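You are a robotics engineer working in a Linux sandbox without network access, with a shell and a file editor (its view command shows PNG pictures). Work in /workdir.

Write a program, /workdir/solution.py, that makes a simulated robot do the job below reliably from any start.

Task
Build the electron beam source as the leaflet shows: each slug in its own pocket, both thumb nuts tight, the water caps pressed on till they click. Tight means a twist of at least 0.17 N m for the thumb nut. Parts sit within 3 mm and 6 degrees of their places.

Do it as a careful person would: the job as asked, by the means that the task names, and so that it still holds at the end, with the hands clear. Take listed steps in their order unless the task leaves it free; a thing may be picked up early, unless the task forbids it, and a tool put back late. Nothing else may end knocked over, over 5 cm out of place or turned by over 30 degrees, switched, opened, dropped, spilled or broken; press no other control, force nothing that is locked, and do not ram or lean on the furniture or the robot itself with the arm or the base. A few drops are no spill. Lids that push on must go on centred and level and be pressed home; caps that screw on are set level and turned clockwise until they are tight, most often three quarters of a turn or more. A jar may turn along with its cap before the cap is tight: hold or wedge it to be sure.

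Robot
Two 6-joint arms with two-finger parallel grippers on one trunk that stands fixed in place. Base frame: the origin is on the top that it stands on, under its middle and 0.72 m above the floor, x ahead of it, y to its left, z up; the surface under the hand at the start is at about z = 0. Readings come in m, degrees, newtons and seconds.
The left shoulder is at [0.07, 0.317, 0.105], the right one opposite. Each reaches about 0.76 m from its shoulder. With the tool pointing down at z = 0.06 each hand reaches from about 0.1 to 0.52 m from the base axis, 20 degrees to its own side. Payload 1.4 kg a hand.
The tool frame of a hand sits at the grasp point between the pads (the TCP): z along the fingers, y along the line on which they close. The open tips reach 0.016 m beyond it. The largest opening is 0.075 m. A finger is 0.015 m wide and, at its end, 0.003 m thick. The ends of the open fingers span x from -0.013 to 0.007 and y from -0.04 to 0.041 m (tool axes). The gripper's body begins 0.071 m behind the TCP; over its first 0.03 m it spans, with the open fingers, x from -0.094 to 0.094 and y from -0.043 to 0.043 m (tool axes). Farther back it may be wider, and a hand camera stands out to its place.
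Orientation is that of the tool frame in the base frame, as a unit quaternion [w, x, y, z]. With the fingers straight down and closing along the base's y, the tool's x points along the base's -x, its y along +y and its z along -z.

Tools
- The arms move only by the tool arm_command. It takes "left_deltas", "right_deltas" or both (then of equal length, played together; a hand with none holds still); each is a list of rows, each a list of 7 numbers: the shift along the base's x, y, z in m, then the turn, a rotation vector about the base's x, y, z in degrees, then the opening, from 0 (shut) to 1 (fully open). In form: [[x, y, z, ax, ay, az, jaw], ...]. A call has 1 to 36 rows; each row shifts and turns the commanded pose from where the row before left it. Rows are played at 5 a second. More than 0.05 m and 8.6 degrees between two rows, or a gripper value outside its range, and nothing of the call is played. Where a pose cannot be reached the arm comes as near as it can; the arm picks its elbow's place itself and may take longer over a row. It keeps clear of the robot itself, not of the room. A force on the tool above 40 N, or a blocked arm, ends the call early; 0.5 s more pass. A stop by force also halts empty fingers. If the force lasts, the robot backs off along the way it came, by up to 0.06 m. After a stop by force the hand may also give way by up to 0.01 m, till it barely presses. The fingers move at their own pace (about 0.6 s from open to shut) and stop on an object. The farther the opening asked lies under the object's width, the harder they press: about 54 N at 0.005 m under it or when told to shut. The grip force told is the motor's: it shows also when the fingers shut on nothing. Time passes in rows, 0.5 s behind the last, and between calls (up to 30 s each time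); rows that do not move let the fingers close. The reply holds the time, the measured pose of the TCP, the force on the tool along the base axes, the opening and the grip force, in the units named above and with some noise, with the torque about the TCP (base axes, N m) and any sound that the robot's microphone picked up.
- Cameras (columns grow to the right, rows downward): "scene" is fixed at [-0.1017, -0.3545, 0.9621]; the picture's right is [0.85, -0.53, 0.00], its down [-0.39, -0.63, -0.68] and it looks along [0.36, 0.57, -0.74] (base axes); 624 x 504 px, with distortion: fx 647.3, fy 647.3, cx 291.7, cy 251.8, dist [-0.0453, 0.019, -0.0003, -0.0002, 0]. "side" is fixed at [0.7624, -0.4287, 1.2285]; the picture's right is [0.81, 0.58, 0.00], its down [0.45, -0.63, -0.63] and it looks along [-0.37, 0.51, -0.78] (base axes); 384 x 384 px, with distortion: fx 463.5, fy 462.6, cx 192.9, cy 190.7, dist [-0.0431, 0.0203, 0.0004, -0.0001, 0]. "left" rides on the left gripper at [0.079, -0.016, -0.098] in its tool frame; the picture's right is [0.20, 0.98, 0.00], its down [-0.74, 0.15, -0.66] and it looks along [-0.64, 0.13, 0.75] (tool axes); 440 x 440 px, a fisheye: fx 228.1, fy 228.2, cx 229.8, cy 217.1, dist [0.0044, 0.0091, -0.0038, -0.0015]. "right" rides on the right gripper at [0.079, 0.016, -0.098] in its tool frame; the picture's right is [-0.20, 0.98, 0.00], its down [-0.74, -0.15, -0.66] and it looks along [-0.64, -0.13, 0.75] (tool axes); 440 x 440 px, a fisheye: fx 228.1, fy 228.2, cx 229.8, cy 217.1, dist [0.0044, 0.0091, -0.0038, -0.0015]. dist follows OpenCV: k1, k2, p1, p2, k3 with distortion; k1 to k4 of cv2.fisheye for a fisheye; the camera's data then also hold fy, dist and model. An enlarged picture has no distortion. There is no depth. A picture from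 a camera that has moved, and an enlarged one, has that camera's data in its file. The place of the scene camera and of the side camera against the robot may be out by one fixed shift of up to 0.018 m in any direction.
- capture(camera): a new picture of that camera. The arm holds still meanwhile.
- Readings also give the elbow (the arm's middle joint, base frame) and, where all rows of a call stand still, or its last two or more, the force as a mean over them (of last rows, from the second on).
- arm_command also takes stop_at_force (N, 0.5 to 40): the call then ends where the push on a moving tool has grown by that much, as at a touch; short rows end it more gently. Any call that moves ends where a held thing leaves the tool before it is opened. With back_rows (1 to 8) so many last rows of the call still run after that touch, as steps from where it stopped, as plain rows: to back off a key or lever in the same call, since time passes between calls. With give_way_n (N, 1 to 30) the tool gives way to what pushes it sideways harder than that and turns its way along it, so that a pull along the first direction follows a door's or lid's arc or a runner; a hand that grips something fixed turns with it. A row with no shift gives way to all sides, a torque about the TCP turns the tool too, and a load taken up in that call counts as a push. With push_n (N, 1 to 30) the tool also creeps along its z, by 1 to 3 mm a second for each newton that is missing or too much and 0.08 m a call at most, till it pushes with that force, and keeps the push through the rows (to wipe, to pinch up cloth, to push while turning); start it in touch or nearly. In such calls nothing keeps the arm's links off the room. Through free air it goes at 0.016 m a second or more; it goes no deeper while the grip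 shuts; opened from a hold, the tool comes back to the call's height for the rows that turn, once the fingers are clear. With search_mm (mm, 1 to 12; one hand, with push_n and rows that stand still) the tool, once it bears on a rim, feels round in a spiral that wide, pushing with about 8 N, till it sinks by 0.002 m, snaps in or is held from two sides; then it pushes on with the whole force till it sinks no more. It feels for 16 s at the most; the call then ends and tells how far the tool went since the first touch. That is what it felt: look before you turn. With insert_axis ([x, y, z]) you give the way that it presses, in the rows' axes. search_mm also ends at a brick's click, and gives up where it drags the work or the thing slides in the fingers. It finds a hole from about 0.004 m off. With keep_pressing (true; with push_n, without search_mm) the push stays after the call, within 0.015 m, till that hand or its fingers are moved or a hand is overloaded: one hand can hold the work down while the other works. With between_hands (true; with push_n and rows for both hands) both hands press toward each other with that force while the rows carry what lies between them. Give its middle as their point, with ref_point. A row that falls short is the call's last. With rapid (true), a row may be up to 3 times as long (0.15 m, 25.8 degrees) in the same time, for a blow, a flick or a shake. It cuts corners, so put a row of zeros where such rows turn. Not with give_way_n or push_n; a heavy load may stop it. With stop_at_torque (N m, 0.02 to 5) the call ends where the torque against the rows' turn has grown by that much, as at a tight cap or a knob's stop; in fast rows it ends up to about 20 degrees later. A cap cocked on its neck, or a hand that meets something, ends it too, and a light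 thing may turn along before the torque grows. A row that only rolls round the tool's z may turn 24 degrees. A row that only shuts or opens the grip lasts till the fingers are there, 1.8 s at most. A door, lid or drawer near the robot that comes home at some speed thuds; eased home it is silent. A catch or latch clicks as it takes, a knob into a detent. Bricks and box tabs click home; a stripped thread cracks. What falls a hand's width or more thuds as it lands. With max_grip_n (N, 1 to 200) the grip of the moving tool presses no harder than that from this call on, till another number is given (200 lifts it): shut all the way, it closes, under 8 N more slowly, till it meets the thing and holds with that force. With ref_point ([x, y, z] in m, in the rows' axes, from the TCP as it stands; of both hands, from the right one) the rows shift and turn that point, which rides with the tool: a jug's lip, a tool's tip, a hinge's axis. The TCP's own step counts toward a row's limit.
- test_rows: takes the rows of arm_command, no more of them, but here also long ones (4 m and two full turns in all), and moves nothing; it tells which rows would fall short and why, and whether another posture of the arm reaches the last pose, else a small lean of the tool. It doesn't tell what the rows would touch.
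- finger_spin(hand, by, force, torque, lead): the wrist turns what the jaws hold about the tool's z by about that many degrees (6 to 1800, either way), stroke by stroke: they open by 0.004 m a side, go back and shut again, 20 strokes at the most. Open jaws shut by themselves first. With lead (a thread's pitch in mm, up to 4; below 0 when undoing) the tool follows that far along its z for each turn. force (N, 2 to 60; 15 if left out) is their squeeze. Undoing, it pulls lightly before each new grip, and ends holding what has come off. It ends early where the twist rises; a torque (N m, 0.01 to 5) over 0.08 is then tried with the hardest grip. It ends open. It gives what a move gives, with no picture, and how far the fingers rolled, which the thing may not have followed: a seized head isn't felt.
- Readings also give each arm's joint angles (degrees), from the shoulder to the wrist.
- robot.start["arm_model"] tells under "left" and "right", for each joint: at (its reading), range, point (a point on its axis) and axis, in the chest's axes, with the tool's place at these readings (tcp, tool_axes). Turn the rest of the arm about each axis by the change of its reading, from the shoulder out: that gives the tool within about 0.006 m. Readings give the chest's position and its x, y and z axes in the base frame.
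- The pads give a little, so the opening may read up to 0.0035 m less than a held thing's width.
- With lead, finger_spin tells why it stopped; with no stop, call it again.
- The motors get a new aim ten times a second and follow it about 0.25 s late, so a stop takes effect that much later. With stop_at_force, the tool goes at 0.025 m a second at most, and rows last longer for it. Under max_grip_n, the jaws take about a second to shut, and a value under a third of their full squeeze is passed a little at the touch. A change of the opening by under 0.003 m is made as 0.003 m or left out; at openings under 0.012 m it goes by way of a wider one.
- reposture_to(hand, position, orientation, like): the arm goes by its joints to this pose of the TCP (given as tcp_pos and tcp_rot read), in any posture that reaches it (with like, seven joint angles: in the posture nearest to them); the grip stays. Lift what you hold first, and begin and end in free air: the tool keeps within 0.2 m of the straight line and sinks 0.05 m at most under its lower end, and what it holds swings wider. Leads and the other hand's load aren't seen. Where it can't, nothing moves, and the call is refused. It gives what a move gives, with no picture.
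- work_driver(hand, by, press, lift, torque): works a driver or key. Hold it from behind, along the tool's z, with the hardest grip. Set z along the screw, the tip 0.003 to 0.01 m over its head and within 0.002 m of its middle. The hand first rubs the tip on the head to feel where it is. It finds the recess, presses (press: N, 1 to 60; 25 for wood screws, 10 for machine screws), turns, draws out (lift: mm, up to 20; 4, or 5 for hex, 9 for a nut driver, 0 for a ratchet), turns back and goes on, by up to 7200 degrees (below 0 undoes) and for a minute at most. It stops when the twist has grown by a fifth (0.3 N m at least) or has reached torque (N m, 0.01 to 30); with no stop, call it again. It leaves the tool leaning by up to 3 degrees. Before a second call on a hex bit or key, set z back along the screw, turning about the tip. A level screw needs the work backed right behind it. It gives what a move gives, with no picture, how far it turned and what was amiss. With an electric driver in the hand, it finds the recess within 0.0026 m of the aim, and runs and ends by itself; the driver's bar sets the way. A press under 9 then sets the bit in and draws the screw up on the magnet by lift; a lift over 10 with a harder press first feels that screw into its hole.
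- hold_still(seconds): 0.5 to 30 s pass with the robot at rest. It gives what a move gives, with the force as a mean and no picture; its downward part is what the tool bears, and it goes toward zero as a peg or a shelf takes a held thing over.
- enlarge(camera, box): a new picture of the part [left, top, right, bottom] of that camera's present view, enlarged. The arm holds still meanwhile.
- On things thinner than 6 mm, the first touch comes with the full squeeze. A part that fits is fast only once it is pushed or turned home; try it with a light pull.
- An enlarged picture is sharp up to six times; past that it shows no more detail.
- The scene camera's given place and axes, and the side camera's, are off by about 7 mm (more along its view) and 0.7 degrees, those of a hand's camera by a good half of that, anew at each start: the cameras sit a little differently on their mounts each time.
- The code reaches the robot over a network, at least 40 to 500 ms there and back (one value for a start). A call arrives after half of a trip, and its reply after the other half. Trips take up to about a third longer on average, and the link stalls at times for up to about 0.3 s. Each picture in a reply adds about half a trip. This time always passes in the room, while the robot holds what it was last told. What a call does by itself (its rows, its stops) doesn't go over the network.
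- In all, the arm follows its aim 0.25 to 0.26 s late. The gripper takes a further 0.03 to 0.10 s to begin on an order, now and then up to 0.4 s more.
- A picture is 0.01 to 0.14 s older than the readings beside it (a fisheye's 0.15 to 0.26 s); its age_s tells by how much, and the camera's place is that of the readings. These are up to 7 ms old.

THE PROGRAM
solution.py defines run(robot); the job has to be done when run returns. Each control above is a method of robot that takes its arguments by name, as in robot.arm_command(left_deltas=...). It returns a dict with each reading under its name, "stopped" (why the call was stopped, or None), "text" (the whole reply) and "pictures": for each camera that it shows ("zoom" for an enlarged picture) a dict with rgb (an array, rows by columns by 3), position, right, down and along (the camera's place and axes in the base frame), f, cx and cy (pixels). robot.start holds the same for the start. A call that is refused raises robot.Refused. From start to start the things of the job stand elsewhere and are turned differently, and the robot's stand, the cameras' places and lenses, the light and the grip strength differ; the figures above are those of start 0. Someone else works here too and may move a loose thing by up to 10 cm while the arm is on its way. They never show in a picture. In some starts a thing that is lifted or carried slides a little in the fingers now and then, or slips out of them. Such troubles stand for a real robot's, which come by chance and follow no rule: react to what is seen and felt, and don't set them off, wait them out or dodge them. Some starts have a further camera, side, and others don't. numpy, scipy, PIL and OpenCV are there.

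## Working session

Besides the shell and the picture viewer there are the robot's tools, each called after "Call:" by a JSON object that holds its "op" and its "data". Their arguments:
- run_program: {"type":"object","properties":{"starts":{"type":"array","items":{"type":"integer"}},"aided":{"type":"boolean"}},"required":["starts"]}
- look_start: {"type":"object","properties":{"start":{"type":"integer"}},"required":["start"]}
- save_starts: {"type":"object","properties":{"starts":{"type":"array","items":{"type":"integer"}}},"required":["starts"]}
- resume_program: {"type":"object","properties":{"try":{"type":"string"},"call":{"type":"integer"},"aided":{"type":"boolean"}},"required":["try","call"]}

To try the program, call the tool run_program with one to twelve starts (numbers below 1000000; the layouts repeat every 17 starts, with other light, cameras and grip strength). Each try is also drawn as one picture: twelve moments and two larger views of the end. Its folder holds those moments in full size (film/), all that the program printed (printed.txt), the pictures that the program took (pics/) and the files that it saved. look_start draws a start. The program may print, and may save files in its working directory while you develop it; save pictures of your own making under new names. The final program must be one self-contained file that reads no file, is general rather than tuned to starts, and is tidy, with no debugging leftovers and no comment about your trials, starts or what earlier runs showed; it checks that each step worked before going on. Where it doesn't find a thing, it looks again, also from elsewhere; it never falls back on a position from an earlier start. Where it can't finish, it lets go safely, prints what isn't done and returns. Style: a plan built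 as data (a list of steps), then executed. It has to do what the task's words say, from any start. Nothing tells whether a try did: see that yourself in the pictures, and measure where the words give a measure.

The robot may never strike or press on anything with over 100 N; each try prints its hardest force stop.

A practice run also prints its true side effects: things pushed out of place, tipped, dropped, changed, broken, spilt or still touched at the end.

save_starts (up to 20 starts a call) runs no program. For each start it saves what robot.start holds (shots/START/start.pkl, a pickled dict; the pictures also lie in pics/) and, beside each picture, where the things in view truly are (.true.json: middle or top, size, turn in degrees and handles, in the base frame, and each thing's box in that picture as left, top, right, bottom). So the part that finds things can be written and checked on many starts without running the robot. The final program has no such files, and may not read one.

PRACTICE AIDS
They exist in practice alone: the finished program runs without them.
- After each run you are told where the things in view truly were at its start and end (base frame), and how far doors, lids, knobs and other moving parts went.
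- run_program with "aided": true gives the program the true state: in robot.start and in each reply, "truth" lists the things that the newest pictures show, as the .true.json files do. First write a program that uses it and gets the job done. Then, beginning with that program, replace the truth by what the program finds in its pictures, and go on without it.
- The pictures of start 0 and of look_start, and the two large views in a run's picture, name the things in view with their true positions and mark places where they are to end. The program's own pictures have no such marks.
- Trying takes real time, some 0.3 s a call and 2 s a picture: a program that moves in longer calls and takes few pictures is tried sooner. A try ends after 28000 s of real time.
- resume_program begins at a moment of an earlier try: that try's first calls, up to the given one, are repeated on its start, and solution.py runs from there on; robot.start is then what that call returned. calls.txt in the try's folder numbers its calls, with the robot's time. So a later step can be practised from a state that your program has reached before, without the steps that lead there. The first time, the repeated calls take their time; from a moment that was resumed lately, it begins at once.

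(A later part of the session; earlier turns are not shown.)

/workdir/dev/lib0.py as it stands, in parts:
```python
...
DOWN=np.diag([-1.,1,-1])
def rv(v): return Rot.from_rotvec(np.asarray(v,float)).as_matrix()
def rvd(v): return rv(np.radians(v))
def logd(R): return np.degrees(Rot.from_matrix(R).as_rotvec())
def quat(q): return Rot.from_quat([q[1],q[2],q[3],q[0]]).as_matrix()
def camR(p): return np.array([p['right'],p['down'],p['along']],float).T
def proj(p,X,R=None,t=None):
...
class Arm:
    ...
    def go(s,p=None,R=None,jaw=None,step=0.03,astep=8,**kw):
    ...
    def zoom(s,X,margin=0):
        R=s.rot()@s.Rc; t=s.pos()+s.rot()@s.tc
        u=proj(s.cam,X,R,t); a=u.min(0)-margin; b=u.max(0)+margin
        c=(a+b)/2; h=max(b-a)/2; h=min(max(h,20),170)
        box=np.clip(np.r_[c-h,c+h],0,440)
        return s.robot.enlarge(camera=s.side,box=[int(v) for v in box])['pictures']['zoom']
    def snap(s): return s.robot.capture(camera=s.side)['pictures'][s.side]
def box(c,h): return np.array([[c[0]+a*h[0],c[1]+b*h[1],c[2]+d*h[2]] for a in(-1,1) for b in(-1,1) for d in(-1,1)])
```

View /workdir/pics/a.png

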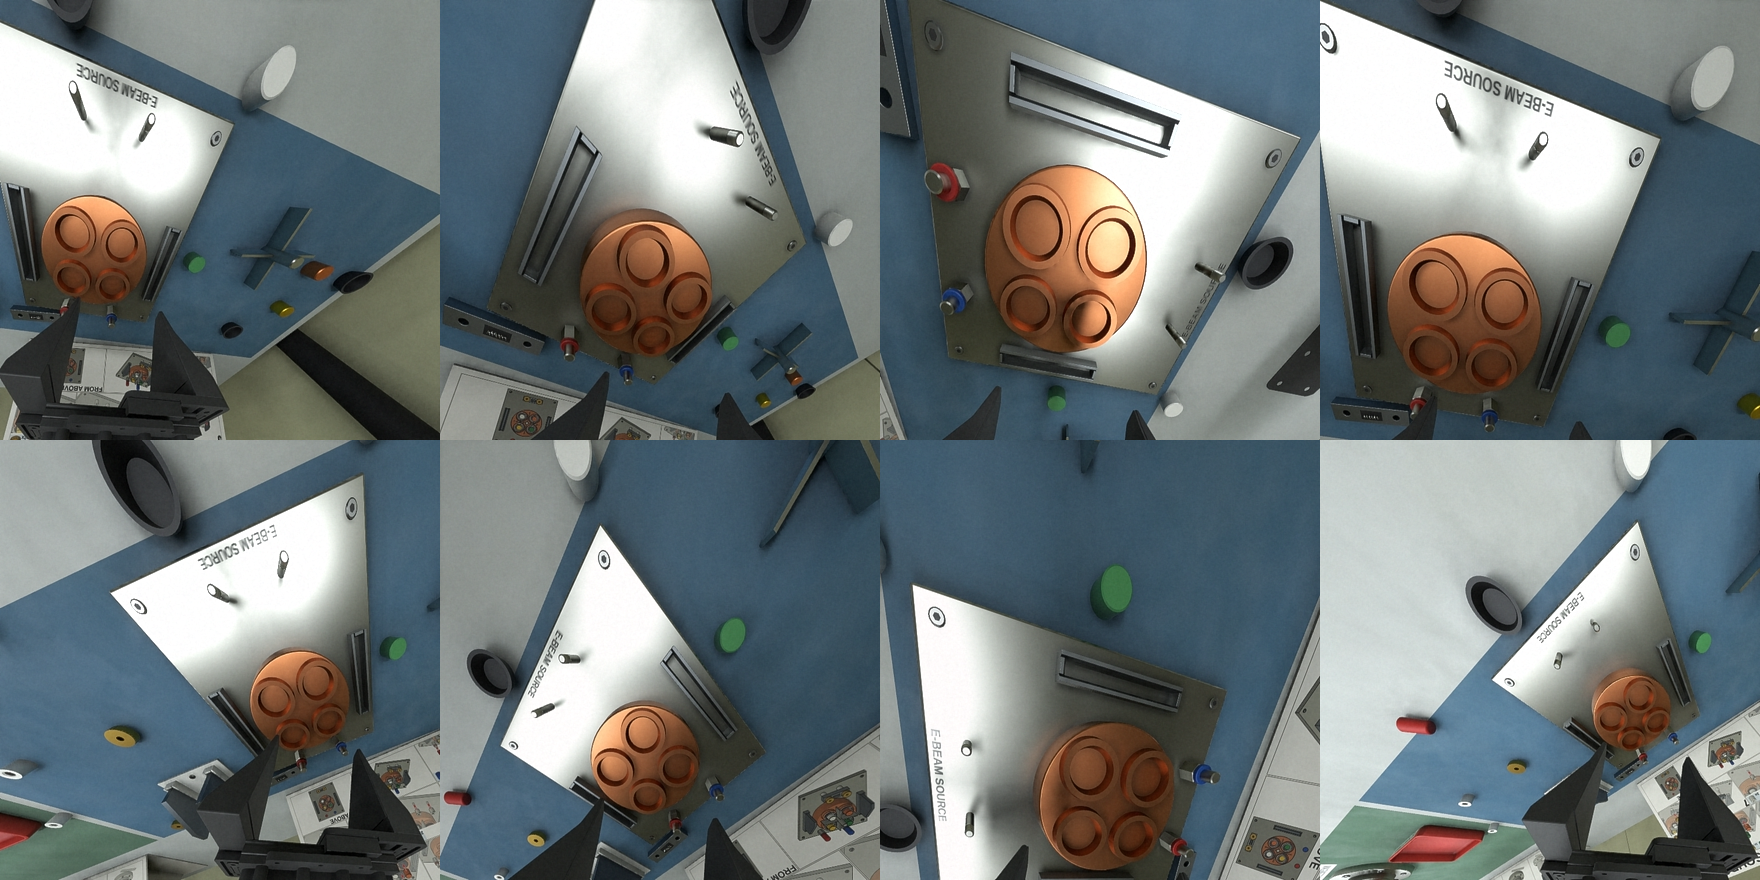

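View /workdir/pics/b.png

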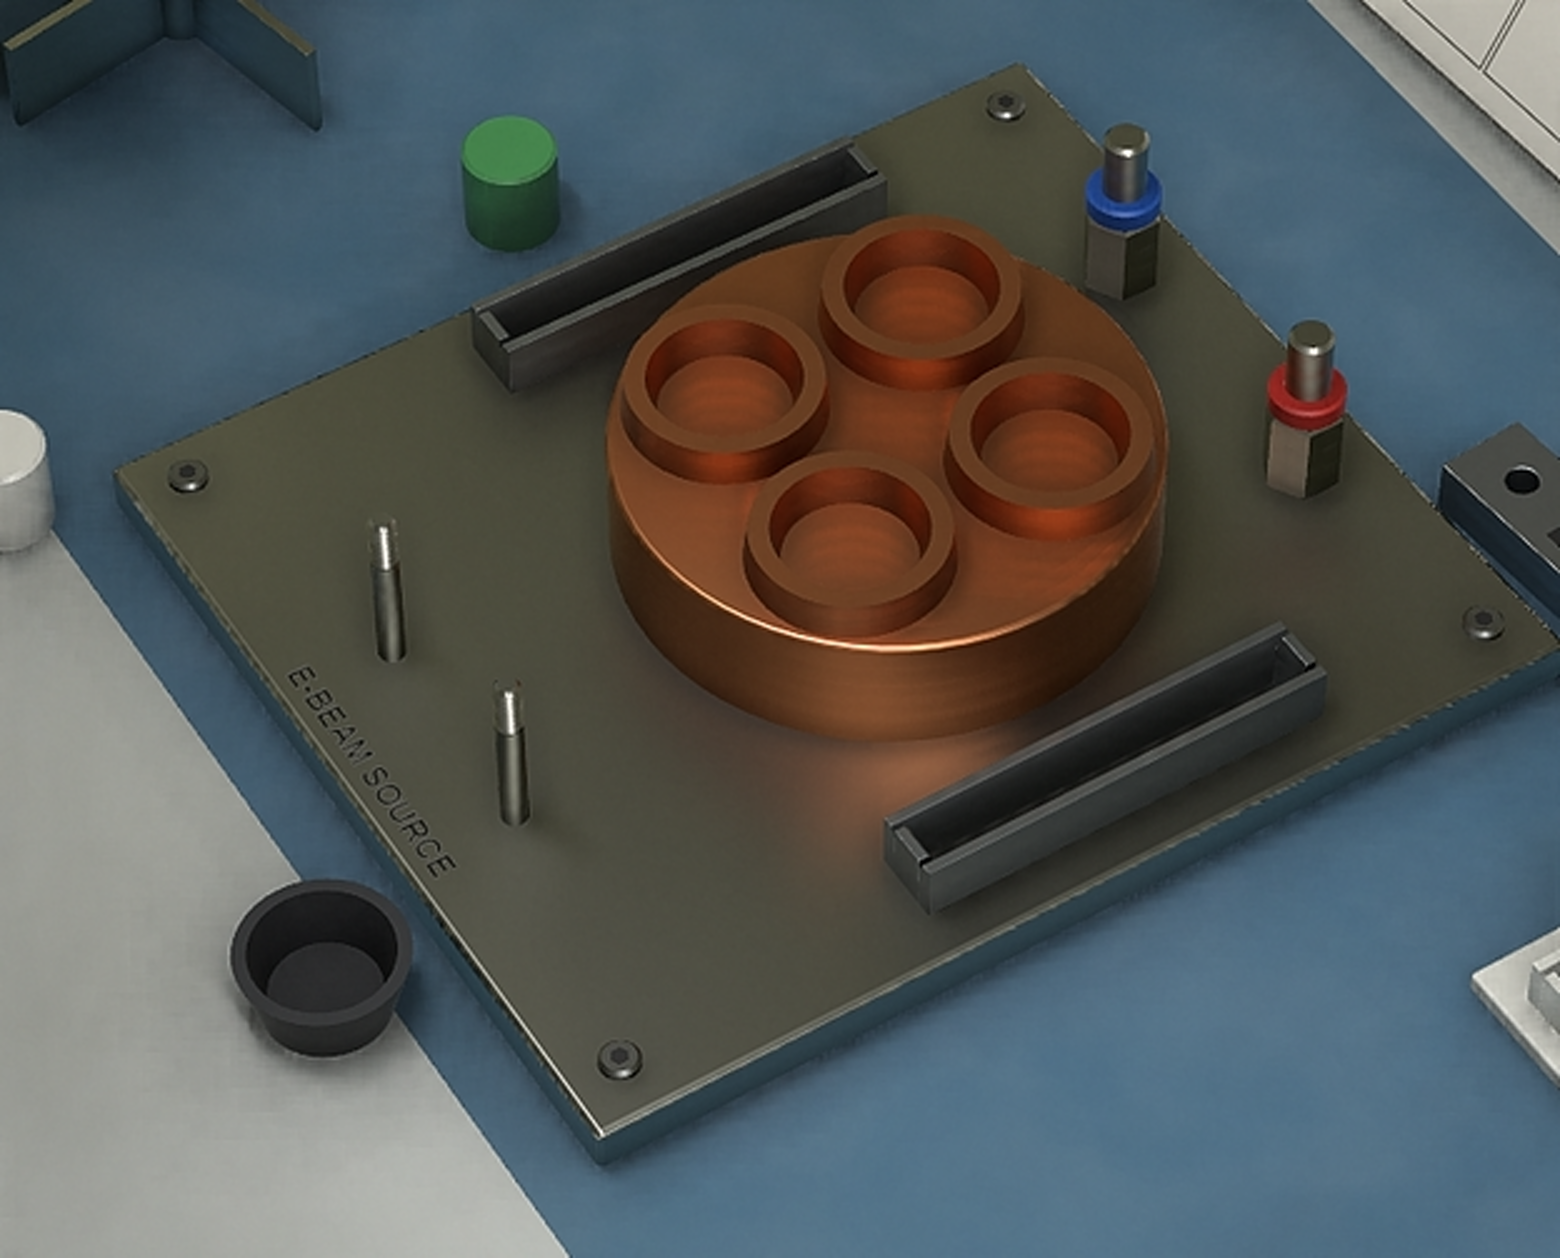

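```bash
cd /workdir/dev; cat > m1.py <<'EOF'
from lib0 import *
import json
from scipy.optimize import least_squares
p=json.load(open('../runs/002_start0/pics/008_zoom.json'))
names=dict(px=.355,py=.35,L=.12,W=.1,T=.008,sx=.11,sy=.09,sz=.011,stx=-.09,sty=.025,stz=.045,hx=.02,pk=.024,pz=.045,nx=.1,ny=.03,nz=.05,slx=.02,sly=.08,sll=.05,slw=.008,slz=.022,tz=.024)
K=list(names)
def pts(v):
    g=type('g',(),dict(zip(K,v)))
    return [((-g.L,g.W,g.T),(114,468)),((g.L,g.W,g.T),(1022,62)),((-g.L,-g.W,g.T),(601,1134)),((-g.L,-g.W,0),(603,1166)),
    ((-g.sx,g.sy,g.sz),(187,470)),((g.sx,g.sy,g.sz),(1005,101)),((g.sx,-g.sy,g.sz),(1483,617)),((-g.sx,-g.sy,g.sz),(619,1054)),
    ((g.stx,g.sty,g.stz),(382,525)),((g.stx,g.sty,g.T),(392,653)),((g.stx,-g.sty,g.stz),(508,688)),((g.stx,-g.sty,g.T),(514,816)),
    ((g.hx-g.pk,g.pk,g.pz),(724,378)),((g.hx+g.pk,g.pk,g.pz),(922,286)),((g.hx+g.pk,-g.pk,g.pz),(1050,431)),((g.hx-g.pk,-g.pk,g.pz),(850,527)),
    ((g.nx,g.ny,g.nz),(1127,137)),((g.nx,-g.ny,g.nz),(1311,335)),((g.nx,g.ny,g.T),(1121,276)),((g.nx,-g.ny,g.T),(1303,474)),
    ((g.slx-g.sll,-g.sly+g.slw,g.slz),(884,818)),((g.slx-g.sll,-g.sly-g.slw,g.slz),(930,868)),((g.slx+g.sll,-g.sly-g.slw,g.slz),(1328,666)),((g.slx+g.sll,-g.sly+g.slw,g.slz),(1280,622)),((g.slx-g.sll,-g.sly-g.slw,g.T),(931,914)),
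    ((g.slx-g.sll,g.sly+g.slw,g.slz),(471,307)),((g.slx-g.sll,g.sly-g.slw,g.slz),(510,347)),((g.slx+g.sll,g.sly-g.slw,g.slz),(886,177)),((g.slx+g.sll,g.sly+g.slw,g.slz),(850,141)),((g.slx-g.sll,g.sly-g.slw,g.T),(513,392)),
    ((.343-g.px,.458-g.py,.024),(509,150)),((.199-g.px,.286-g.py,.017),(322,952))],g
def res(x):
    P,g=pts(x[6:]); X=np.array([a for a,b in P])+[g.px,g.py,0]; U=(np.array([b for a,b in P])+.5)/2.5-.5
    return np.r_[(proj(p,X,rv(x[:3])@camR(p),np.array(p['position'])+x[3:6])-U).ravel(),x[:3]/.012*.3,x[3:6]/.008*.3]
s=least_squares(res,np.r_[np.zeros(6),list(names.values())])
print(s.x[:6].round(4),np.abs(s.fun).max()); print({k:round(float(v)*1000,1) for k,v in zip(K,s.x[6:])})
EOF
python3 m1.py
```

```text
[ 0.0168  0.0085  0.0074  0.0092 -0.0153 -0.0003] 1.546165015676145
{'px': 345.4, 'py': 325.9, 'L': 119.3, 'W': 104.7, 'T': 10.8, 'sx': 107.2, 'sy': 92.3, 'sz': 14.8, 'stx': -93.3, 'sty': 26.0, 'stz': 52.3, 'hx': 14.9, 'pk': 25.0, 'pz': 50.4, 'nx': 100.3, 'ny': 35.2, 'nz': 55.0, 'slx': 15.2, 'sly': 85.1, 'sll': 49.4, 'slw': 7.8, 'slz': 25.4, 'tz': 2901.6}
```

```bash
cd /workdir/dev; cat > geo.py <<'EOF'
from lib0 import *
MM=1e-3
def circle(c,r,n=None):
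    n=n or 48; a=(np.arange(n)+.5)*2*np.pi/n; e=np.c_[np.cos(a),np.sin(a),0*a]
    return np.array(c,float)+r*e, np.c_[-e[:,1],e[:,0],0*a]
def seg(a,b,n=12):
    a,b=np.array(a,float),np.array(b,float); s=((np.arange(n)+1)/(n+1))[:,None]
    return a+s*(b-a), np.tile((b-a)/np.linalg.norm(b-a),(n,1))
def sil(c,r,z0,z1,eye,n=8,r1=None):
    r1=r if r1 is None else r1
    d=eye[:2]-np.array(c[:2]); L=np.linalg.norm(d); ph=np.arctan2(d[1],d[0])
    re=r+(r1-r)*(eye[2]-z0)/(z1-z0); al=np.arccos(np.clip(re/L,-1,1))
    out=[seg([c[0]+r*np.cos(a),c[1]+r*np.sin(a),z0],[c[0]+r1*np.cos(a),c[1]+r1*np.sin(a),z1],n) for a in (ph-al,ph+al)]
    return np.vstack([o[0] for o in out]),np.vstack([o[1] for o in out])
def rect(cx,cy,a,b,z,na=16,nb=16):
    C=[(cx-a,cy-b,z),(cx+a,cy-b,z),(cx+a,cy+b,z),(cx-a,cy+b,z)]
    out=[seg(C[i],C[(i+1)%4],(na,nb)[i%2]) for i in range(4)]
    return np.vstack([o[0] for o in out]),np.vstack([o[1] for o in out])
def hit_tube(P,eye,c,ri,ro,z0,z1,e=0.35):
    D=eye-P; dz=np.where(np.abs(D[:,2])<1e-9,1e-9,D[:,2])
    ta,tb=(z0+e-P[:,2])/dz,(z1-e-P[:,2])/dz
    t0,t1=np.maximum(np.minimum(ta,tb),0),np.minimum(np.maximum(ta,tb),1)
    q=P[:,:2]-c[:2]; d=D[:,:2]; tm=np.clip(-(q*d).sum(1)/((d*d).sum(1)+1e-12),t0,t1)
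    rr=lambda t:np.linalg.norm(q+t[:,None]*d,axis=1)
    return (t0<t1)&(rr(tm)<ro-e)&(np.maximum(rr(t0),rr(t1))>ri+e*(ri>0))
def hit_box(P,eye,lo,hi,e=0.35):
    D=eye-P; D=np.where(np.abs(D)<1e-9,1e-9,D)
    a,b=(np.array(lo)+e-P)/D,(np.array(hi)-e-P)/D
    return np.maximum(np.minimum(a,b).max(1),0)<np.minimum(np.maximum(a,b).min(1),1)
def grads(rgb,s=0.8):
    im=cv2.GaussianBlur(np.sqrt(rgb.astype(np.float32)/255+0.02),(0,0),s)*100
    return cv2.Sobel(im,-1,1,0,scale=1/8),cv2.Sobel(im,-1,0,1,scale=1/8)
def profile(G,u,n,r):
    k=np.arange(-r,r+1); S=(u[:,None]+k[None,:,None]*n[:,None]).astype(np.float32)
    gx,gy=[cv2.remap(g,S[...,0],S[...,1],cv2.INTER_LINEAR) for g in G]
    a=np.linalg.norm(gx*n[:,None,0:1]+gy*n[:,None,1:2],axis=2); b=np.linalg.norm(gx*n[:,None,1:2]-gy*n[:,None,0:1],axis=2)
    return np.maximum(a-b,0)
def peaks(G,u,n,r,thr=0.8):
    p=profile(G,u,n,r+1); c=p[:,1:-1]; pk=(c>=p[:,:-2])&(c>p[:,2:])&(c>thr)
    k=np.arange(-r,r+1); sc=pk*np.sqrt(np.minimum(c,6))*np.exp(-k**2/(2*(0.6*r)**2)); j=sc.argmax(1); i=np.arange(len(u))
    a,b,d=p[i,j],p[i,j+1],p[i,j+2]
    return k[j]+0.5*(a-d)/np.minimum(a-2*b+d,-1e-6)*(sc[i,j]>0), sc[i,j]>0, b
def imgpts(p,P,T,R,t):
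    u=proj(p,P,R,t); d=proj(p,P+T*0.1,R,t)-u; d/=np.linalg.norm(d,axis=1)[:,None]+1e-12
    return u,np.c_[d[:,1],-d[:,0]]
def draw(p,u,s=2,col=(0,255,0),im=None):
    if im is None: im=cv2.resize(p['rgb'][...,::-1],None,fx=s,fy=s,interpolation=cv2.INTER_CUBIC)
    for a in (u+.5)*s-.5:
        if np.all(np.abs(a)<5000): cv2.circle(im,(int(a[0]*16),int(a[1]*16)),12,col,-1,cv2.LINE_AA,4)
    return im
EOF
cat > ba.py <<'EOF'
from geo import *
from scipy.optimize import least_squares
from scipy.sparse import lil_matrix
import json
PAR=dict(L=120,W=105,T=10,sx=108,sy=93,sz=13,sr=4.5,stx=-93,sty=26,stz=52,sr2=3,hx=15,hr=60,hz=40,pk=25,pz=50,pri=17,pro=22,nx=100,ny=35,nz=55,nr=4.5,cr=8,cz=40,slx=15,sly=85,sll=49,slw=7.8,slz=25,slwi=4.8,prb=17,pzb=40)
if os.path.exists('par.json'): PAR.update(json.load(open('par.json')))
K=list(PAR)
def model(v,eye):
    g=type('g',(),dict(zip(K,v))); E=[rect(0,0,g.L,g.W,g.T,40,40),rect(0,0,g.L,g.W,0,20,20)]
    for a in(-1,1):
        for b in(-1,1):
            E+=[circle((a*g.sx,b*g.sy,g.sz),g.sr,12)]
            c=(g.hx+a*g.pk,b*g.pk); E+=[circle((*c,g.pz),g.pri),circle((*c,g.pz),g.pro),circle((*c,g.pzb),g.prb),circle((*c,g.hz),g.pro)]
        E+=[circle((g.stx,a*g.sty,g.stz),g.sr2,12),sil((g.stx,a*g.sty),g.sr2,g.T,g.stz,eye,12)]
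        E+=[circle((g.nx,a*g.ny,g.nz),g.nr,16),sil((g.nx,a*g.ny),g.nr,g.cz,g.nz,eye,6),circle((g.nx,a*g.ny,g.cz),g.cr,24)]
        E+=[rect(g.slx,a*g.sly,g.sll,g.slw,g.slz,20,3),rect(g.slx,a*g.sly,g.sll,g.slw,g.T,20,3),seg((g.slx-45,a*g.sly+g.slwi,g.slz),(g.slx+45,a*g.sly+g.slwi,g.slz),20),seg((g.slx-45,a*g.sly-g.slwi,g.slz),(g.slx+45,a*g.sly-g.slwi,g.slz),20)]
    E+=[circle((g.hx,0,g.hz),g.hr,100),circle((g.hx,0,g.T),g.hr,60),sil((g.hx,0),g.hr,g.T,g.hz,eye,8)]
    return np.vstack([e[0] for e in E]),np.vstack([e[1] for e in E]),g
def visible(P,eye,g):
    h=hit_box(P,eye,(-g.L,-g.W,-1),(g.L,g.W,g.T),.1)|hit_tube(P,eye,np.array([g.hx,0]),0,g.hr,0,min(g.hz,g.pzb),.1)
    for a in(-1,1):
        for b in(-1,1): h|=hit_tube(P,eye,np.array([g.hx+a*g.pk,b*g.pk]),max(g.pri,g.prb),g.pro,0,g.pz,.1)
        h|=hit_box(P,eye,(g.slx-g.sll,a*g.sly-g.slw,0),(g.slx+g.sll,a*g.sly+g.slw,g.slz),.1)
        h|=hit_tube(P,eye,np.array([g.nx,a*g.ny]),0,g.cr,0,g.cz,.1)|hit_tube(P,eye,np.array([g.nx,a*g.ny]),0,g.nr,0,g.nz,.1)
    return ~h
O=np.array([.345,.325,0])
def coarse(p,v,R,t,rad=40):
    P,T,g=model(v,t); m=visible(P,t,g)&(((P-t)@R)[:,2]>20); u,n=imgpts(p,P[m],T[m],R,t); G=grads(p['rgb'],1.5)
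    ok=((u>0)&(u<439)).all(1); u,n=u[ok],n[ok]; S=np.zeros((2*rad+1,2*rad+1))
    ang=np.round(np.arctan2(n[:,1],n[:,0])/np.pi*8).astype(int)%8
    for k in range(8):
        c,s=np.cos(k*np.pi/8),np.sin(k*np.pi/8)
        a=np.maximum(np.linalg.norm(G[0]*c+G[1]*s,axis=2)-np.linalg.norm(G[0]*s-G[1]*c,axis=2),0); a=np.pad(np.minimum(a,2),rad)
        for x,y in np.round(u[ang==k]).astype(int): S+=a[y:y+2*rad+1,x:x+2*rad+1]
    j=np.unravel_index(cv2.GaussianBlur(S,(0,0),1.5).argmax(),S.shape); d=np.array([j[1],j[0]])-rad
    c=u.mean(0); f=lambda c:(lambda x:x/np.linalg.norm(x))(np.r_[(c-[p['cx'],p['cy']])/p['f'],1])
    return R@rv(np.cross(f(c+d),f(c)))
def meas(p,v,R,t,r):
    if 'G' not in p: p['G']=grads(p['rgb'])
    P,T,g=model(v,t); m=visible(P,t,g)&(((P-t)@R)[:,2]>20); u,n=imgpts(p,P,T,R,t)
    m&=((u>3)&(u<np.array(p['rgb'].shape[1::-1])-4)).all(1); i=np.nonzero(m)[0]
    d,ok,_=peaks(p['G'],u[i],n[i],r); i=i[ok]
    return i,u[i]+d[ok,None]*n[i],n[i]
def fitpose(ps,v,R,t,rs):
    for r in rs:
        M=[meas(p,v,R,t,r) for p in ps]; P=model(v,t)[0]
        f=lambda x:np.concatenate([((proj(p,P[i],rv(x[:3]/200)@R,t+x[3:])-e)*n).sum(1) for p,(i,e,n) in zip(ps,M)]+[x*.1])
        x=least_squares(f,np.zeros(6),loss='cauchy',f_scale=r/4).x; R=rv(x[:3]/200)@R; t=t+x[3:]
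    return R,t
if __name__=='__main__':
    D=pickle.load(open('../runs/005_start0/d.pkl','rb')); v=np.array(list(PAR.values()),float)
    V=[]
    for d in D:
        p=d['z2']; R,t=camR(p),(p['position']-O)*1000
        R=coarse(p,v,R,t,70); R,t=fitpose([d['z'],p],v,R,t,[12,12,8,8,5,5,3]); V.append([[d['z'],p],R,t])
    for it,r in enumerate([6,6,4,4,3,3,2,2]):
        M=[[meas(p,v,R,t,r) for p in ps] for ps,R,t in V]
        def f(x):
            vv=v+x[:len(K)]; out=[]
            for j,((ps,R,t),m) in enumerate(zip(V,M)):
                y=x[len(K)+6*j:][:6]; P=model(vv,t)[0]
                out+=[((proj(p,P[i],rv(y[:3]/200)@R,t+y[3:])-e)*n).sum(1)*(1 if k else .5) for k,(p,(i,e,n)) in enumerate(zip(ps,m))]
            return np.concatenate(out+[x[:len(K)]*.1,[(vv[K.index('sly')]-85)*1000]])
        x=np.zeros(len(K)+6*len(V)); r0=f(x); J=np.array([(f(x+1e-3*e)-r0)/1e-3 for e in np.eye(len(x))]).T
        for k in range(10):
            w=1/(1+((r0+J@x)/(r/5))**2); w[-1]=1; x=-np.linalg.solve(J.T@(J*w[:,None]),J.T@(w*r0))
        v=v+x[:len(K)]
        for j,w_ in enumerate(V): y=x[len(K)+6*j:][:6]; w_[1]=rv(y[:3]/200)@w_[1]; w_[2]=w_[2]+y[3:]
        print(np.median(np.abs(r0+J@x)))
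    par={k:round(float(a),2) for k,a in zip(K,v)}; print(par); json.dump(par,open('par.json','w'))
    ims=[]
    for j,(ps,R,t) in enumerate(V):
        p=ps[1]; print(j,(t-(p['position']-O)*1000).round(1),logd(R@camR(p).T).round(2))
        for p in ps:
            P,T,g=model(v,t); ims.append(draw(p,proj(p,P[visible(P,t,g)],R,t)))
    cv2.imwrite('../pics/a.png',np.vstack([np.hstack([ims[1],ims[9]]),np.hstack([ims[8],ims[12]])]))
EOF
time python3 ba.py
```

```text
0.3811641111071554
0.33204019981114563
0.2617621482326106
0.24849136139989642
0.2093444117198966
0.18707212514859622
0.167888300275867
0.16647151406981334
{'L': 120.12, 'W': 105.23, 'T': 9.76, 'sx': 108.78, 'sy': 93.5, 'sz': 11.39, 'sr': 4.91, 'stx': -94.44, 'sty': 26.38, 'stz': 55.21, 'sr2': 2.89, 'hx': 15.2, 'hr': 60.76, 'hz': 39.14, 'pk': 25.33, 'pz': 49.76, 'pri': 17.15, 'pro': 21.77, 'nx': 101.32, 'ny': 35.47, 'nz': 53.56, 'nr': 5.03, 'cr': 8.57, 'cz': 37.55, 'slx': 15.24, 'sly': 85.0, 'sll': 50.18, 'slw': 7.32, 'slz': 23.9, 'slwi': 4.83, 'prb': 14.75, 'pzb': 40.66}
0 [-5.4 -7.5  4.7] [2.34 0.92 1.08]
1 [ -1.8 -11.    2.2] [2.07 1.18 0.8 ]
2 [ -2.8 -10.9  -0.1] [ 2.03 -0.04  0.96]
3 [  1.6 -10.1   0.3] [1.84 1.2  0.95]
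4 [ 4.9 -8.7 -0.8] [1.62 1.05 0.78]
5 [ 5.5 -8.1 -1.3] [1.82 1.01 0.48]
6 [-5.9 -7.6  5.3] [2.37 0.95 1.15]
7 [-8.  -4.   7.1] [2.59 0.58 1.18]
8 [-8.4 -5.6  5.4] [2.3  0.01 1.14]
9 [-7.6 -4.4  7.4] [2.75 0.62 1.01]
10 [-8.2 -0.1  9.2] [2.73 0.18 1.15]
11 [-14.6  -4.1  -3.8] [ 1.82 -2.89  1.24]
12 [ 6.  -0.2 18.3] [2.47 2.13 1.86]
13 [-8.4 -3.2  8.9] [2.77 0.26 0.86]
14 [-11.1  -2.5   5.4] [ 2.11 -0.25  1.66]
real	0m31.083s
user	0m35.964s
sys	0m0.810s
```

View /workdir/pics/a.png

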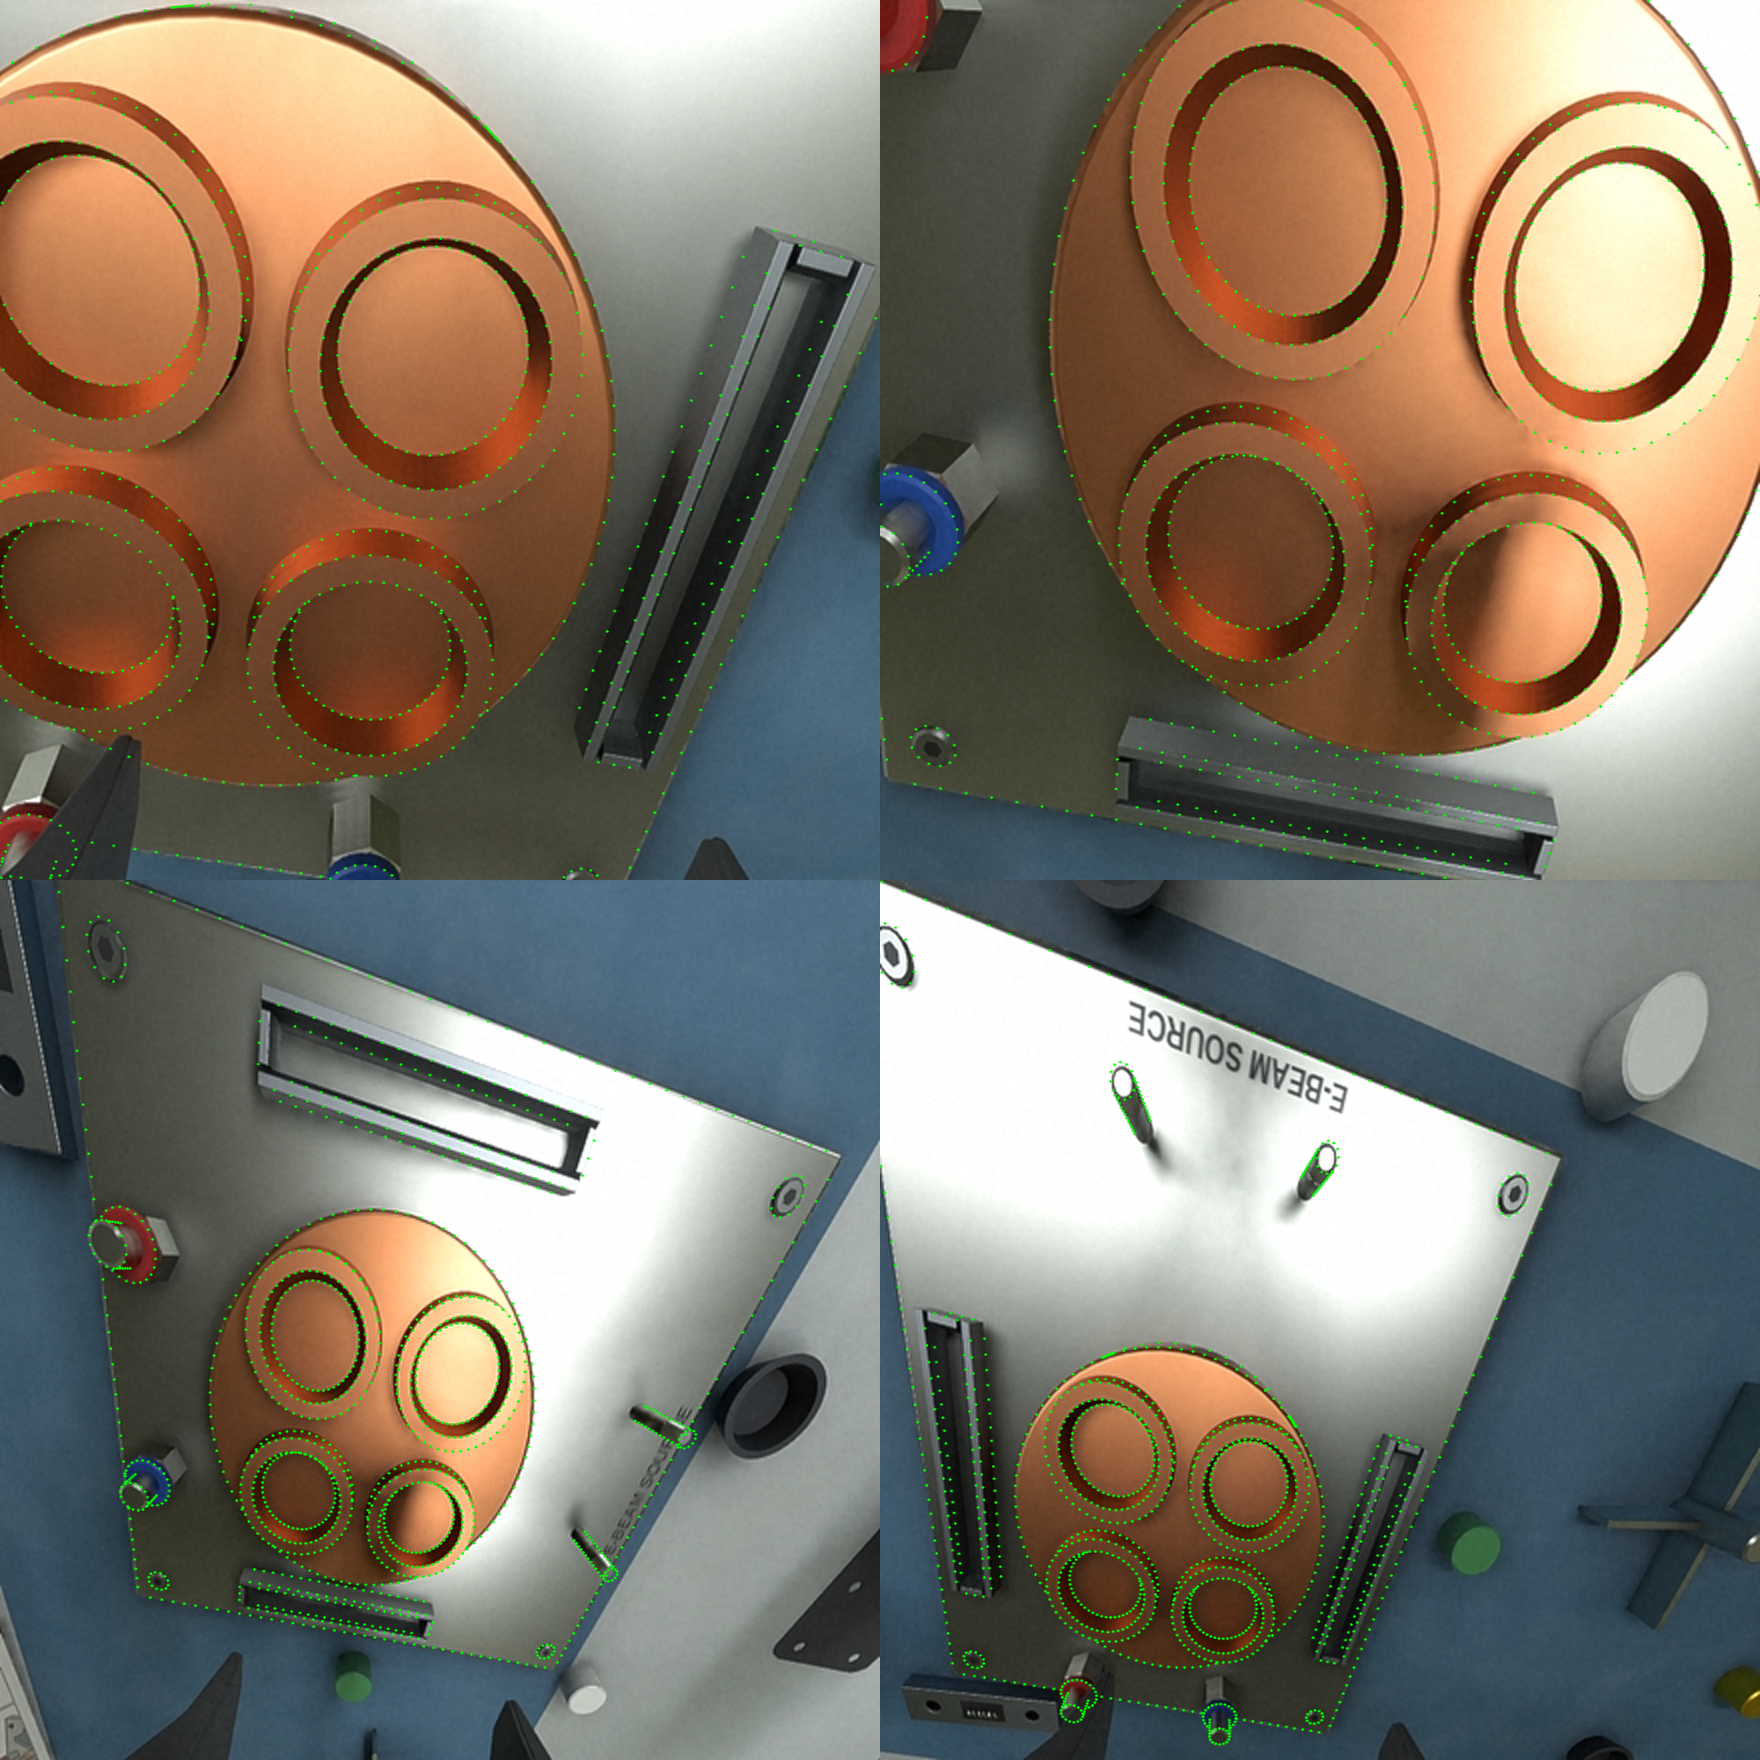

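```bash
cd /workdir/dev; cat > kin.py <<'EOF'
def Rx(a): c,s=np.cos(a),np.sin(a); return np.array([[1,0,0],[0,c,-s],[0,s,c]])
def Ry(a): c,s=np.cos(a),np.sin(a); return np.array([[c,0,s],[0,1,0],[-s,0,c]])
def Rz(a): c,s=np.cos(a),np.sin(a); return np.array([[c,-s,0],[s,c,0],[0,0,1]])
KC=np.array([0.02,0.264,-0.06,0.245,0.0739,0.044,0.1665,0.0,0.105])
def canon(side,j):
    s=-1 if side=='left' else 1
    return np.radians([s*j[0],j[1],j[3],j[4],-s*(j[5]-90),-s*j[6]])
def fk(side,q,K=KC,full=False):
    R1=Rz(q[0]); p2=np.array([0.06,0.3 if side=='left' else -0.3,K[8]])+R1@[K[0],0,0]
    p3=p2+R1@Ry(q[1])@[0,0,K[1]]; p4=p3+R1@Ry(q[1]+q[2])@[K[2],0,K[3]]
    R4=R1@Ry(q[1]+q[2]+q[3]-np.pi); W=p4+R4@[0,0,-K[4]]
    R=R4@Rx(q[4])@Rz(q[5])@DOWN; p=W+R@[K[5],K[7],K[6]]
    if full: return p,R,[p2,p3,p4,W],R1,R4
    return p,R
def ik(side,p,R,K=KC):
    W=p-R@[K[5],K[7],K[6]]-[0.06,0.3 if side=='left' else -0.3,K[8]]
    q1=np.arctan2(W[1],W[0]); M=Rz(-q1)@R@DOWN
    q5=-np.arcsin(M[1,2]); ph=np.arctan2(M[0,2],M[2,2]); q6=np.arctan2(M[1,0],M[1,1])
    x=np.hypot(W[0],W[1])-K[0]+K[4]*np.sin(ph); z=W[2]+K[4]*np.cos(ph)
    a,b=K[1],np.hypot(K[2],K[3]); c=(x*x+z*z-a*a-b*b)/(2*a*b)
    if abs(c)>1: return None
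    e=np.arccos(c); q2=np.arctan2(x,z)-np.arctan2(b*np.sin(e),a+b*c); q3=e-np.arctan2(K[2],K[3])
    return np.array([q1,q2,q3,ph+np.pi-q2-q3,q5,q6])
def okq(q,m=3):
    if q is None: return False
    d=np.degrees(q); return bool((d>np.array([-148,-88,25,-88,-88,-118])+m).all() and (d<np.array([148,118,175,88,88,118])-m).all())
EOF
cat > t.py <<'EOF'
from lib0 import *
exec(open('kin.py').read())
from scipy.optimize import least_squares
D=[]
for i in range(17):
    s=pickle.load(open(f'../shots/{i}/start.pkl','rb'))
    for side in('left','right'):
        m=s['arm_model'][side]; D.append((side,canon(side,m['at']),np.array(m['tcp'])+[0,0,.105],np.array(m['tool_axes']).T))
        if i<3:
            p=s['pictures'][side]; R=np.array(m['tool_axes']).T; print(side,(R.T@(p['position']-D[-1][2])).round(4),(R.T@camR(p)).round(4).T.tolist(),p['f'],p['cx'],p['cy'],p['dist'])
for d in pickle.load(open('../runs/005_start0/d.pkl','rb')):
    r=d['r']; D.append(('left',canon('left',r['left_joint angles']),np.array(r['left_tcp_pos']),quat(r['left_tcp_rot'])))
f=lambda K:np.concatenate([(fk(s,q,K)[0]-p)*1000 for s,q,p,R in D]+[(K-KC)*1000*np.array([3,3,3,3,1,.1,.1,.1,3])])
x=least_squares(f,KC).x; print(x.round(5),np.abs(f(x)).max(),np.abs(f(KC)).max())
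print(max(np.abs(logd(fk(s,q)[1]@R.T)).max() for s,q,p,R in D), max(np.abs(np.degrees(ik(s,p,R,x)-q)).max() for s,q,p,R in D))
EOF
python3 t.py
```

```text
left [ 0.0779 -0.0152 -0.0975] [[0.2025, 0.9793, -0.0019], [-0.7387, 0.1516, -0.6567], [-0.6429, 0.1346, 0.7542]] 228.1 229.8 217.1 [ 0.0044  0.0091 -0.0038 -0.0015]
right [ 0.0789  0.0159 -0.0986] [[-0.2028, 0.9792, -0.0017], [-0.7386, -0.1541, -0.6563], [-0.6429, -0.1319, 0.7546]] 228.1 229.8 217.1 [ 0.0044  0.0091 -0.0038 -0.0015]
left [ 0.0781 -0.0152 -0.0973] [[0.2016, 0.9795, 0.0006], [-0.7373, 0.1523, -0.6582], [-0.6449, 0.1321, 0.7529]] 228.1 229.8 217.1 [ 0.0044  0.0091 -0.0038 -0.0015]
right [ 0.0789  0.0158 -0.0985] [[-0.2041, 0.9789, -0.0001], [-0.7369, -0.1537, -0.6582], [-0.6444, -0.1344, 0.7528]] 228.1 229.8 217.1 [ 0.0044  0.0091 -0.0038 -0.0015]
left [ 0.0781 -0.0152 -0.0975] [[0.2041, 0.979, 0.0], [-0.7373, 0.1538, -0.6578], [-0.644, 0.1342, 0.7532]] 228.1 229.8 217.1 [ 0.0044  0.0091 -0.0038 -0.0015]
right [ 0.0788  0.0158 -0.0985] [[-0.2018, 0.9794, -0.0005], [-0.7375, -0.1523, -0.658], [-0.6445, -0.1324, 0.7532]] 228.1 229.8 217.1 [ 0.0044  0.0091 -0.0038 -0.0015]
[ 1.9980e-02  2.6399e-01 -5.9980e-02  2.4499e-01  7.3970e-02  4.3960e-02
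  1.6627e-01  1.0000e-05  1.0499e-01] 0.45574957929106485 0.4788250440398434
0.15600531304148316 0.13419380055226104
```

```bash
cd /workdir/dev; sed -i 's/^KC=.*/KC=np.array([0.02,0.264,-0.06,0.245,0.074,0.044,0.1663,0.0,0.105])/' kin.py; cat > t.py <<'EOF'
from lib0 import *
import json
p=json.load(open('../runs/002_start0/pics/008_zoom.json')); s=json.load(open('../start0/pics/000_scene.json'))
R=rv([0.0168,0.0085,0.0074])@camR(s); t=np.array(s['position'])+[0.0092,-0.0153,0]
from scipy.optimize import least_squares
for u in [(305,395),(127,263)]:
    print(least_squares(lambda x:proj(s,np.r_[x,.008],R,t)-u,[.3,.3]).x)
EOF
python3 t.py
cat > e2.py <<'EOF'
def pathok(A,p,R):
    w=logd(R@A.R.T)
    return all(okq(ik(A.side,A.p+(p-A.p)*s,rvd(w*s)@A.R),1) for s in np.linspace(0.1,1,10))
def run(robot):
    A=Arm(robot,'left'); D=[]
    A.go([0.3,0.4,0.14],DOWN)
    T=[('stud',[.252,.351,.045],.018),('nip',[.445,.36,.04],.024),('slot',[.315,.41,.02],.02),('pock',[.335,.35,.045],.03),('liner',[.199,.286,.009],.026),('slug',[.343,.458,.012],.022),('cross',[.309,.556,.02],.06),
       ('pole',[.455,.11,.035],.07),('ins',[.305,-.021,.009],.018),('emit',[.485,.235,.007],.045),('nut',[.317,.106,.007],.02),('red',[.205,.113,.008],.026)]
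    for name,c,h in T:
        c=np.array(c); az=np.degrees(np.arctan2(c[1]-.3,c[0]-.06))
        for yaw,tilt,off in ((0,-15,0.1),(50,-10,0.15),(-50,-10,0.15),(0,5,0.55)):
            R=rvd([0,0,az+yaw])@rvd([0,tilt,0])@DOWN; Rc=R@A.Rc; look=Rc[:,2]*np.cos(off)-Rc[:,1]*np.sin(off)
            for d in np.arange(0.14,0.34,0.01):
                p=c-look*d-R@A.tc
                if p[2]>0.095: break
            if not pathok(A,p,R) or p[0]>0.47: print(name,yaw,'no'); continue
            A.go(p,R); A.r=robot.hold_still(seconds=0.5)
            z=A.zoom(box(c+[0,0,0],[h*.8+.004]*3))
            D.append(dict(name=name,c=c,r={k:v for k,v in A.r.items() if k!='pictures'},z=z,w=A.snap()))
    A.go([0.36,0.35,0.13],DOWN); F=[]
    for jaw in (1,0.7,0.5,0.3,0.12,0):
        A.go(jaw=jaw); A.r=robot.hold_still(seconds=0.5)
        F.append(dict(r={k:v for k,v in A.r.items() if k!='pictures'},z=robot.enlarge(camera='left',box=[130,150,330,350])['pictures']['zoom'],w=A.snap()))
    pickle.dump((D,F),open('d.pkl','wb'))
    print(len(D))
EOF
cat lib0.py kin.py e2.py > ../solution.py
```

```text
[0.20693733 0.1070966 ]
[0.06431822 0.54895521]
```

Call:
{"op": "run_program", "data": {"starts": [0]}}

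```text
start 0: the program ran to its end; ended at 215 s after 190 calls; force stops 0; side effects: none; picture: runs/006_start0/film.png
truly, at the start (base frame, m): crucible liner middle [0.452, 0.61, 0.009], turned -100.0 degrees; copper slug middle [0.315, 0.649, 0.012], turned -141.0 degrees; crucible liner middle [0.199, 0.286, 0.009], turned 119.0 degrees; alumina slug middle [0.203, 0.439, 0.012], turned -143.0 degrees; crucible liner middle [0.066, 0.688, 0.009], turned 26.0 degrees; nitride slug middle [0.385, 0.663, 0.012], turned 68.0 degrees; crucible liner middle [0.318, 0.732, 0.009], turned -101.0 degrees; chromia slug middle [0.343, 0.458, 0.012], turned -47.0 degrees; divider cross middle [0.309, 0.556, 0.026], turned 11.0 degrees; pole piece middle [0.455, 0.145, 0.038], turned -90.0 degrees; pole piece middle [0.455, 0.075, 0.038], turned 90.0 degrees; ceramic insulator middle [0.305, -0.021, 0.009], turned -143.0 degrees; ceramic insulator middle [0.389, -0.108, 0.009], turned 91.0 degrees; emitter block middle [0.485, 0.235, 0.007], turned -86.0 degrees; thumb nut middle [0.507, -0.015, 0.007], turned 11.0 degrees; thumb nut middle [0.317, 0.106, 0.007], turned -125.0 degrees
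truly, at the end (base frame, m): crucible liner middle [0.452, 0.61, 0.009], turned -100.0 degrees; copper slug middle [0.315, 0.649, 0.012], turned -141.0 degrees; crucible liner middle [0.199, 0.286, 0.009], turned 119.0 degrees; alumina slug middle [0.203, 0.439, 0.012], turned -143.0 degrees; crucible liner middle [0.066, 0.688, 0.009], turned 26.0 degrees; nitride slug middle [0.385, 0.663, 0.012], turned 68.0 degrees; crucible liner middle [0.318, 0.732, 0.009], turned -101.0 degrees; chromia slug middle [0.343, 0.458, 0.012], turned -47.0 degrees; divider cross middle [0.309, 0.556, 0.026], turned 11.0 degrees; pole piece middle [0.455, 0.145, 0.038], turned -90.0 degrees; pole piece middle [0.455, 0.075, 0.038], turned 90.0 degrees; ceramic insulator middle [0.305, -0.021, 0.009], turned -143.0 degrees; ceramic insulator middle [0.389, -0.108, 0.009], turned 91.0 degrees; emitter block middle [0.485, 0.235, 0.007], turned -86.0 degrees; thumb nut middle [0.507, -0.015, 0.007], turned 11.0 degrees; thumb nut middle [0.317, 0.106, 0.007], turned -125.0 degrees
nip 0 no
slug 0 no
cross 0 no
pole 0 no
ins 0 no
emit 0 no
nut 0 no
41
```

```bash
cd /workdir; python3 -c "
import cv2,numpy as np,pickle
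D,F=pickle.load(open('runs/006_start0/d.pkl','rb'))
print([(i,d['name']) for i,d in enumerate(D)])
ims=[cv2.resize(d['z']['rgb'][...,::-1],(440,440)) for d in D]
ims=[cv2.resize(i,(330,330),interpolation=cv2.INTER_AREA) for i in ims]+[np.zeros((330,330,3),np.uint8)]
g=[np.hstack(ims[i*6:i*6+6]) for i in range(7)]
cv2.imwrite('pics/a.png',np.vstack(g[:4]));cv2.imwrite('pics/b.png',np.vstack(g[4:]+[np.hstack([cv2.resize(f['z']['rgb'][...,::-1],(330,330)) for f in F])]))
"
```

```text
[(0, 'stud'), (1, 'stud'), (2, 'stud'), (3, 'stud'), (4, 'nip'), (5, 'nip'), (6, 'nip'), (7, 'slot'), (8, 'slot'), (9, 'slot'), (10, 'slot'), (11, 'pock'), (12, 'pock'), (13, 'pock'), (14, 'pock'), (15, 'liner'), (16, 'liner'), (17, 'liner'), (18, 'liner'), (19, 'slug'), (20, 'slug'), (21, 'slug'), (22, 'cross'), (23, 'cross'), (24, 'cross'), (25, 'pole'), (26, 'pole'), (27, 'pole'), (28, 'ins'), (29, 'ins'), (30, 'ins'), (31, 'emit'), (32, 'emit'), (33, 'emit'), (34, 'nut'), (35, 'nut'), (36, 'nut'), (37, 'red'), (38, 'red'), (39, 'red'), (40, 'red')]
```

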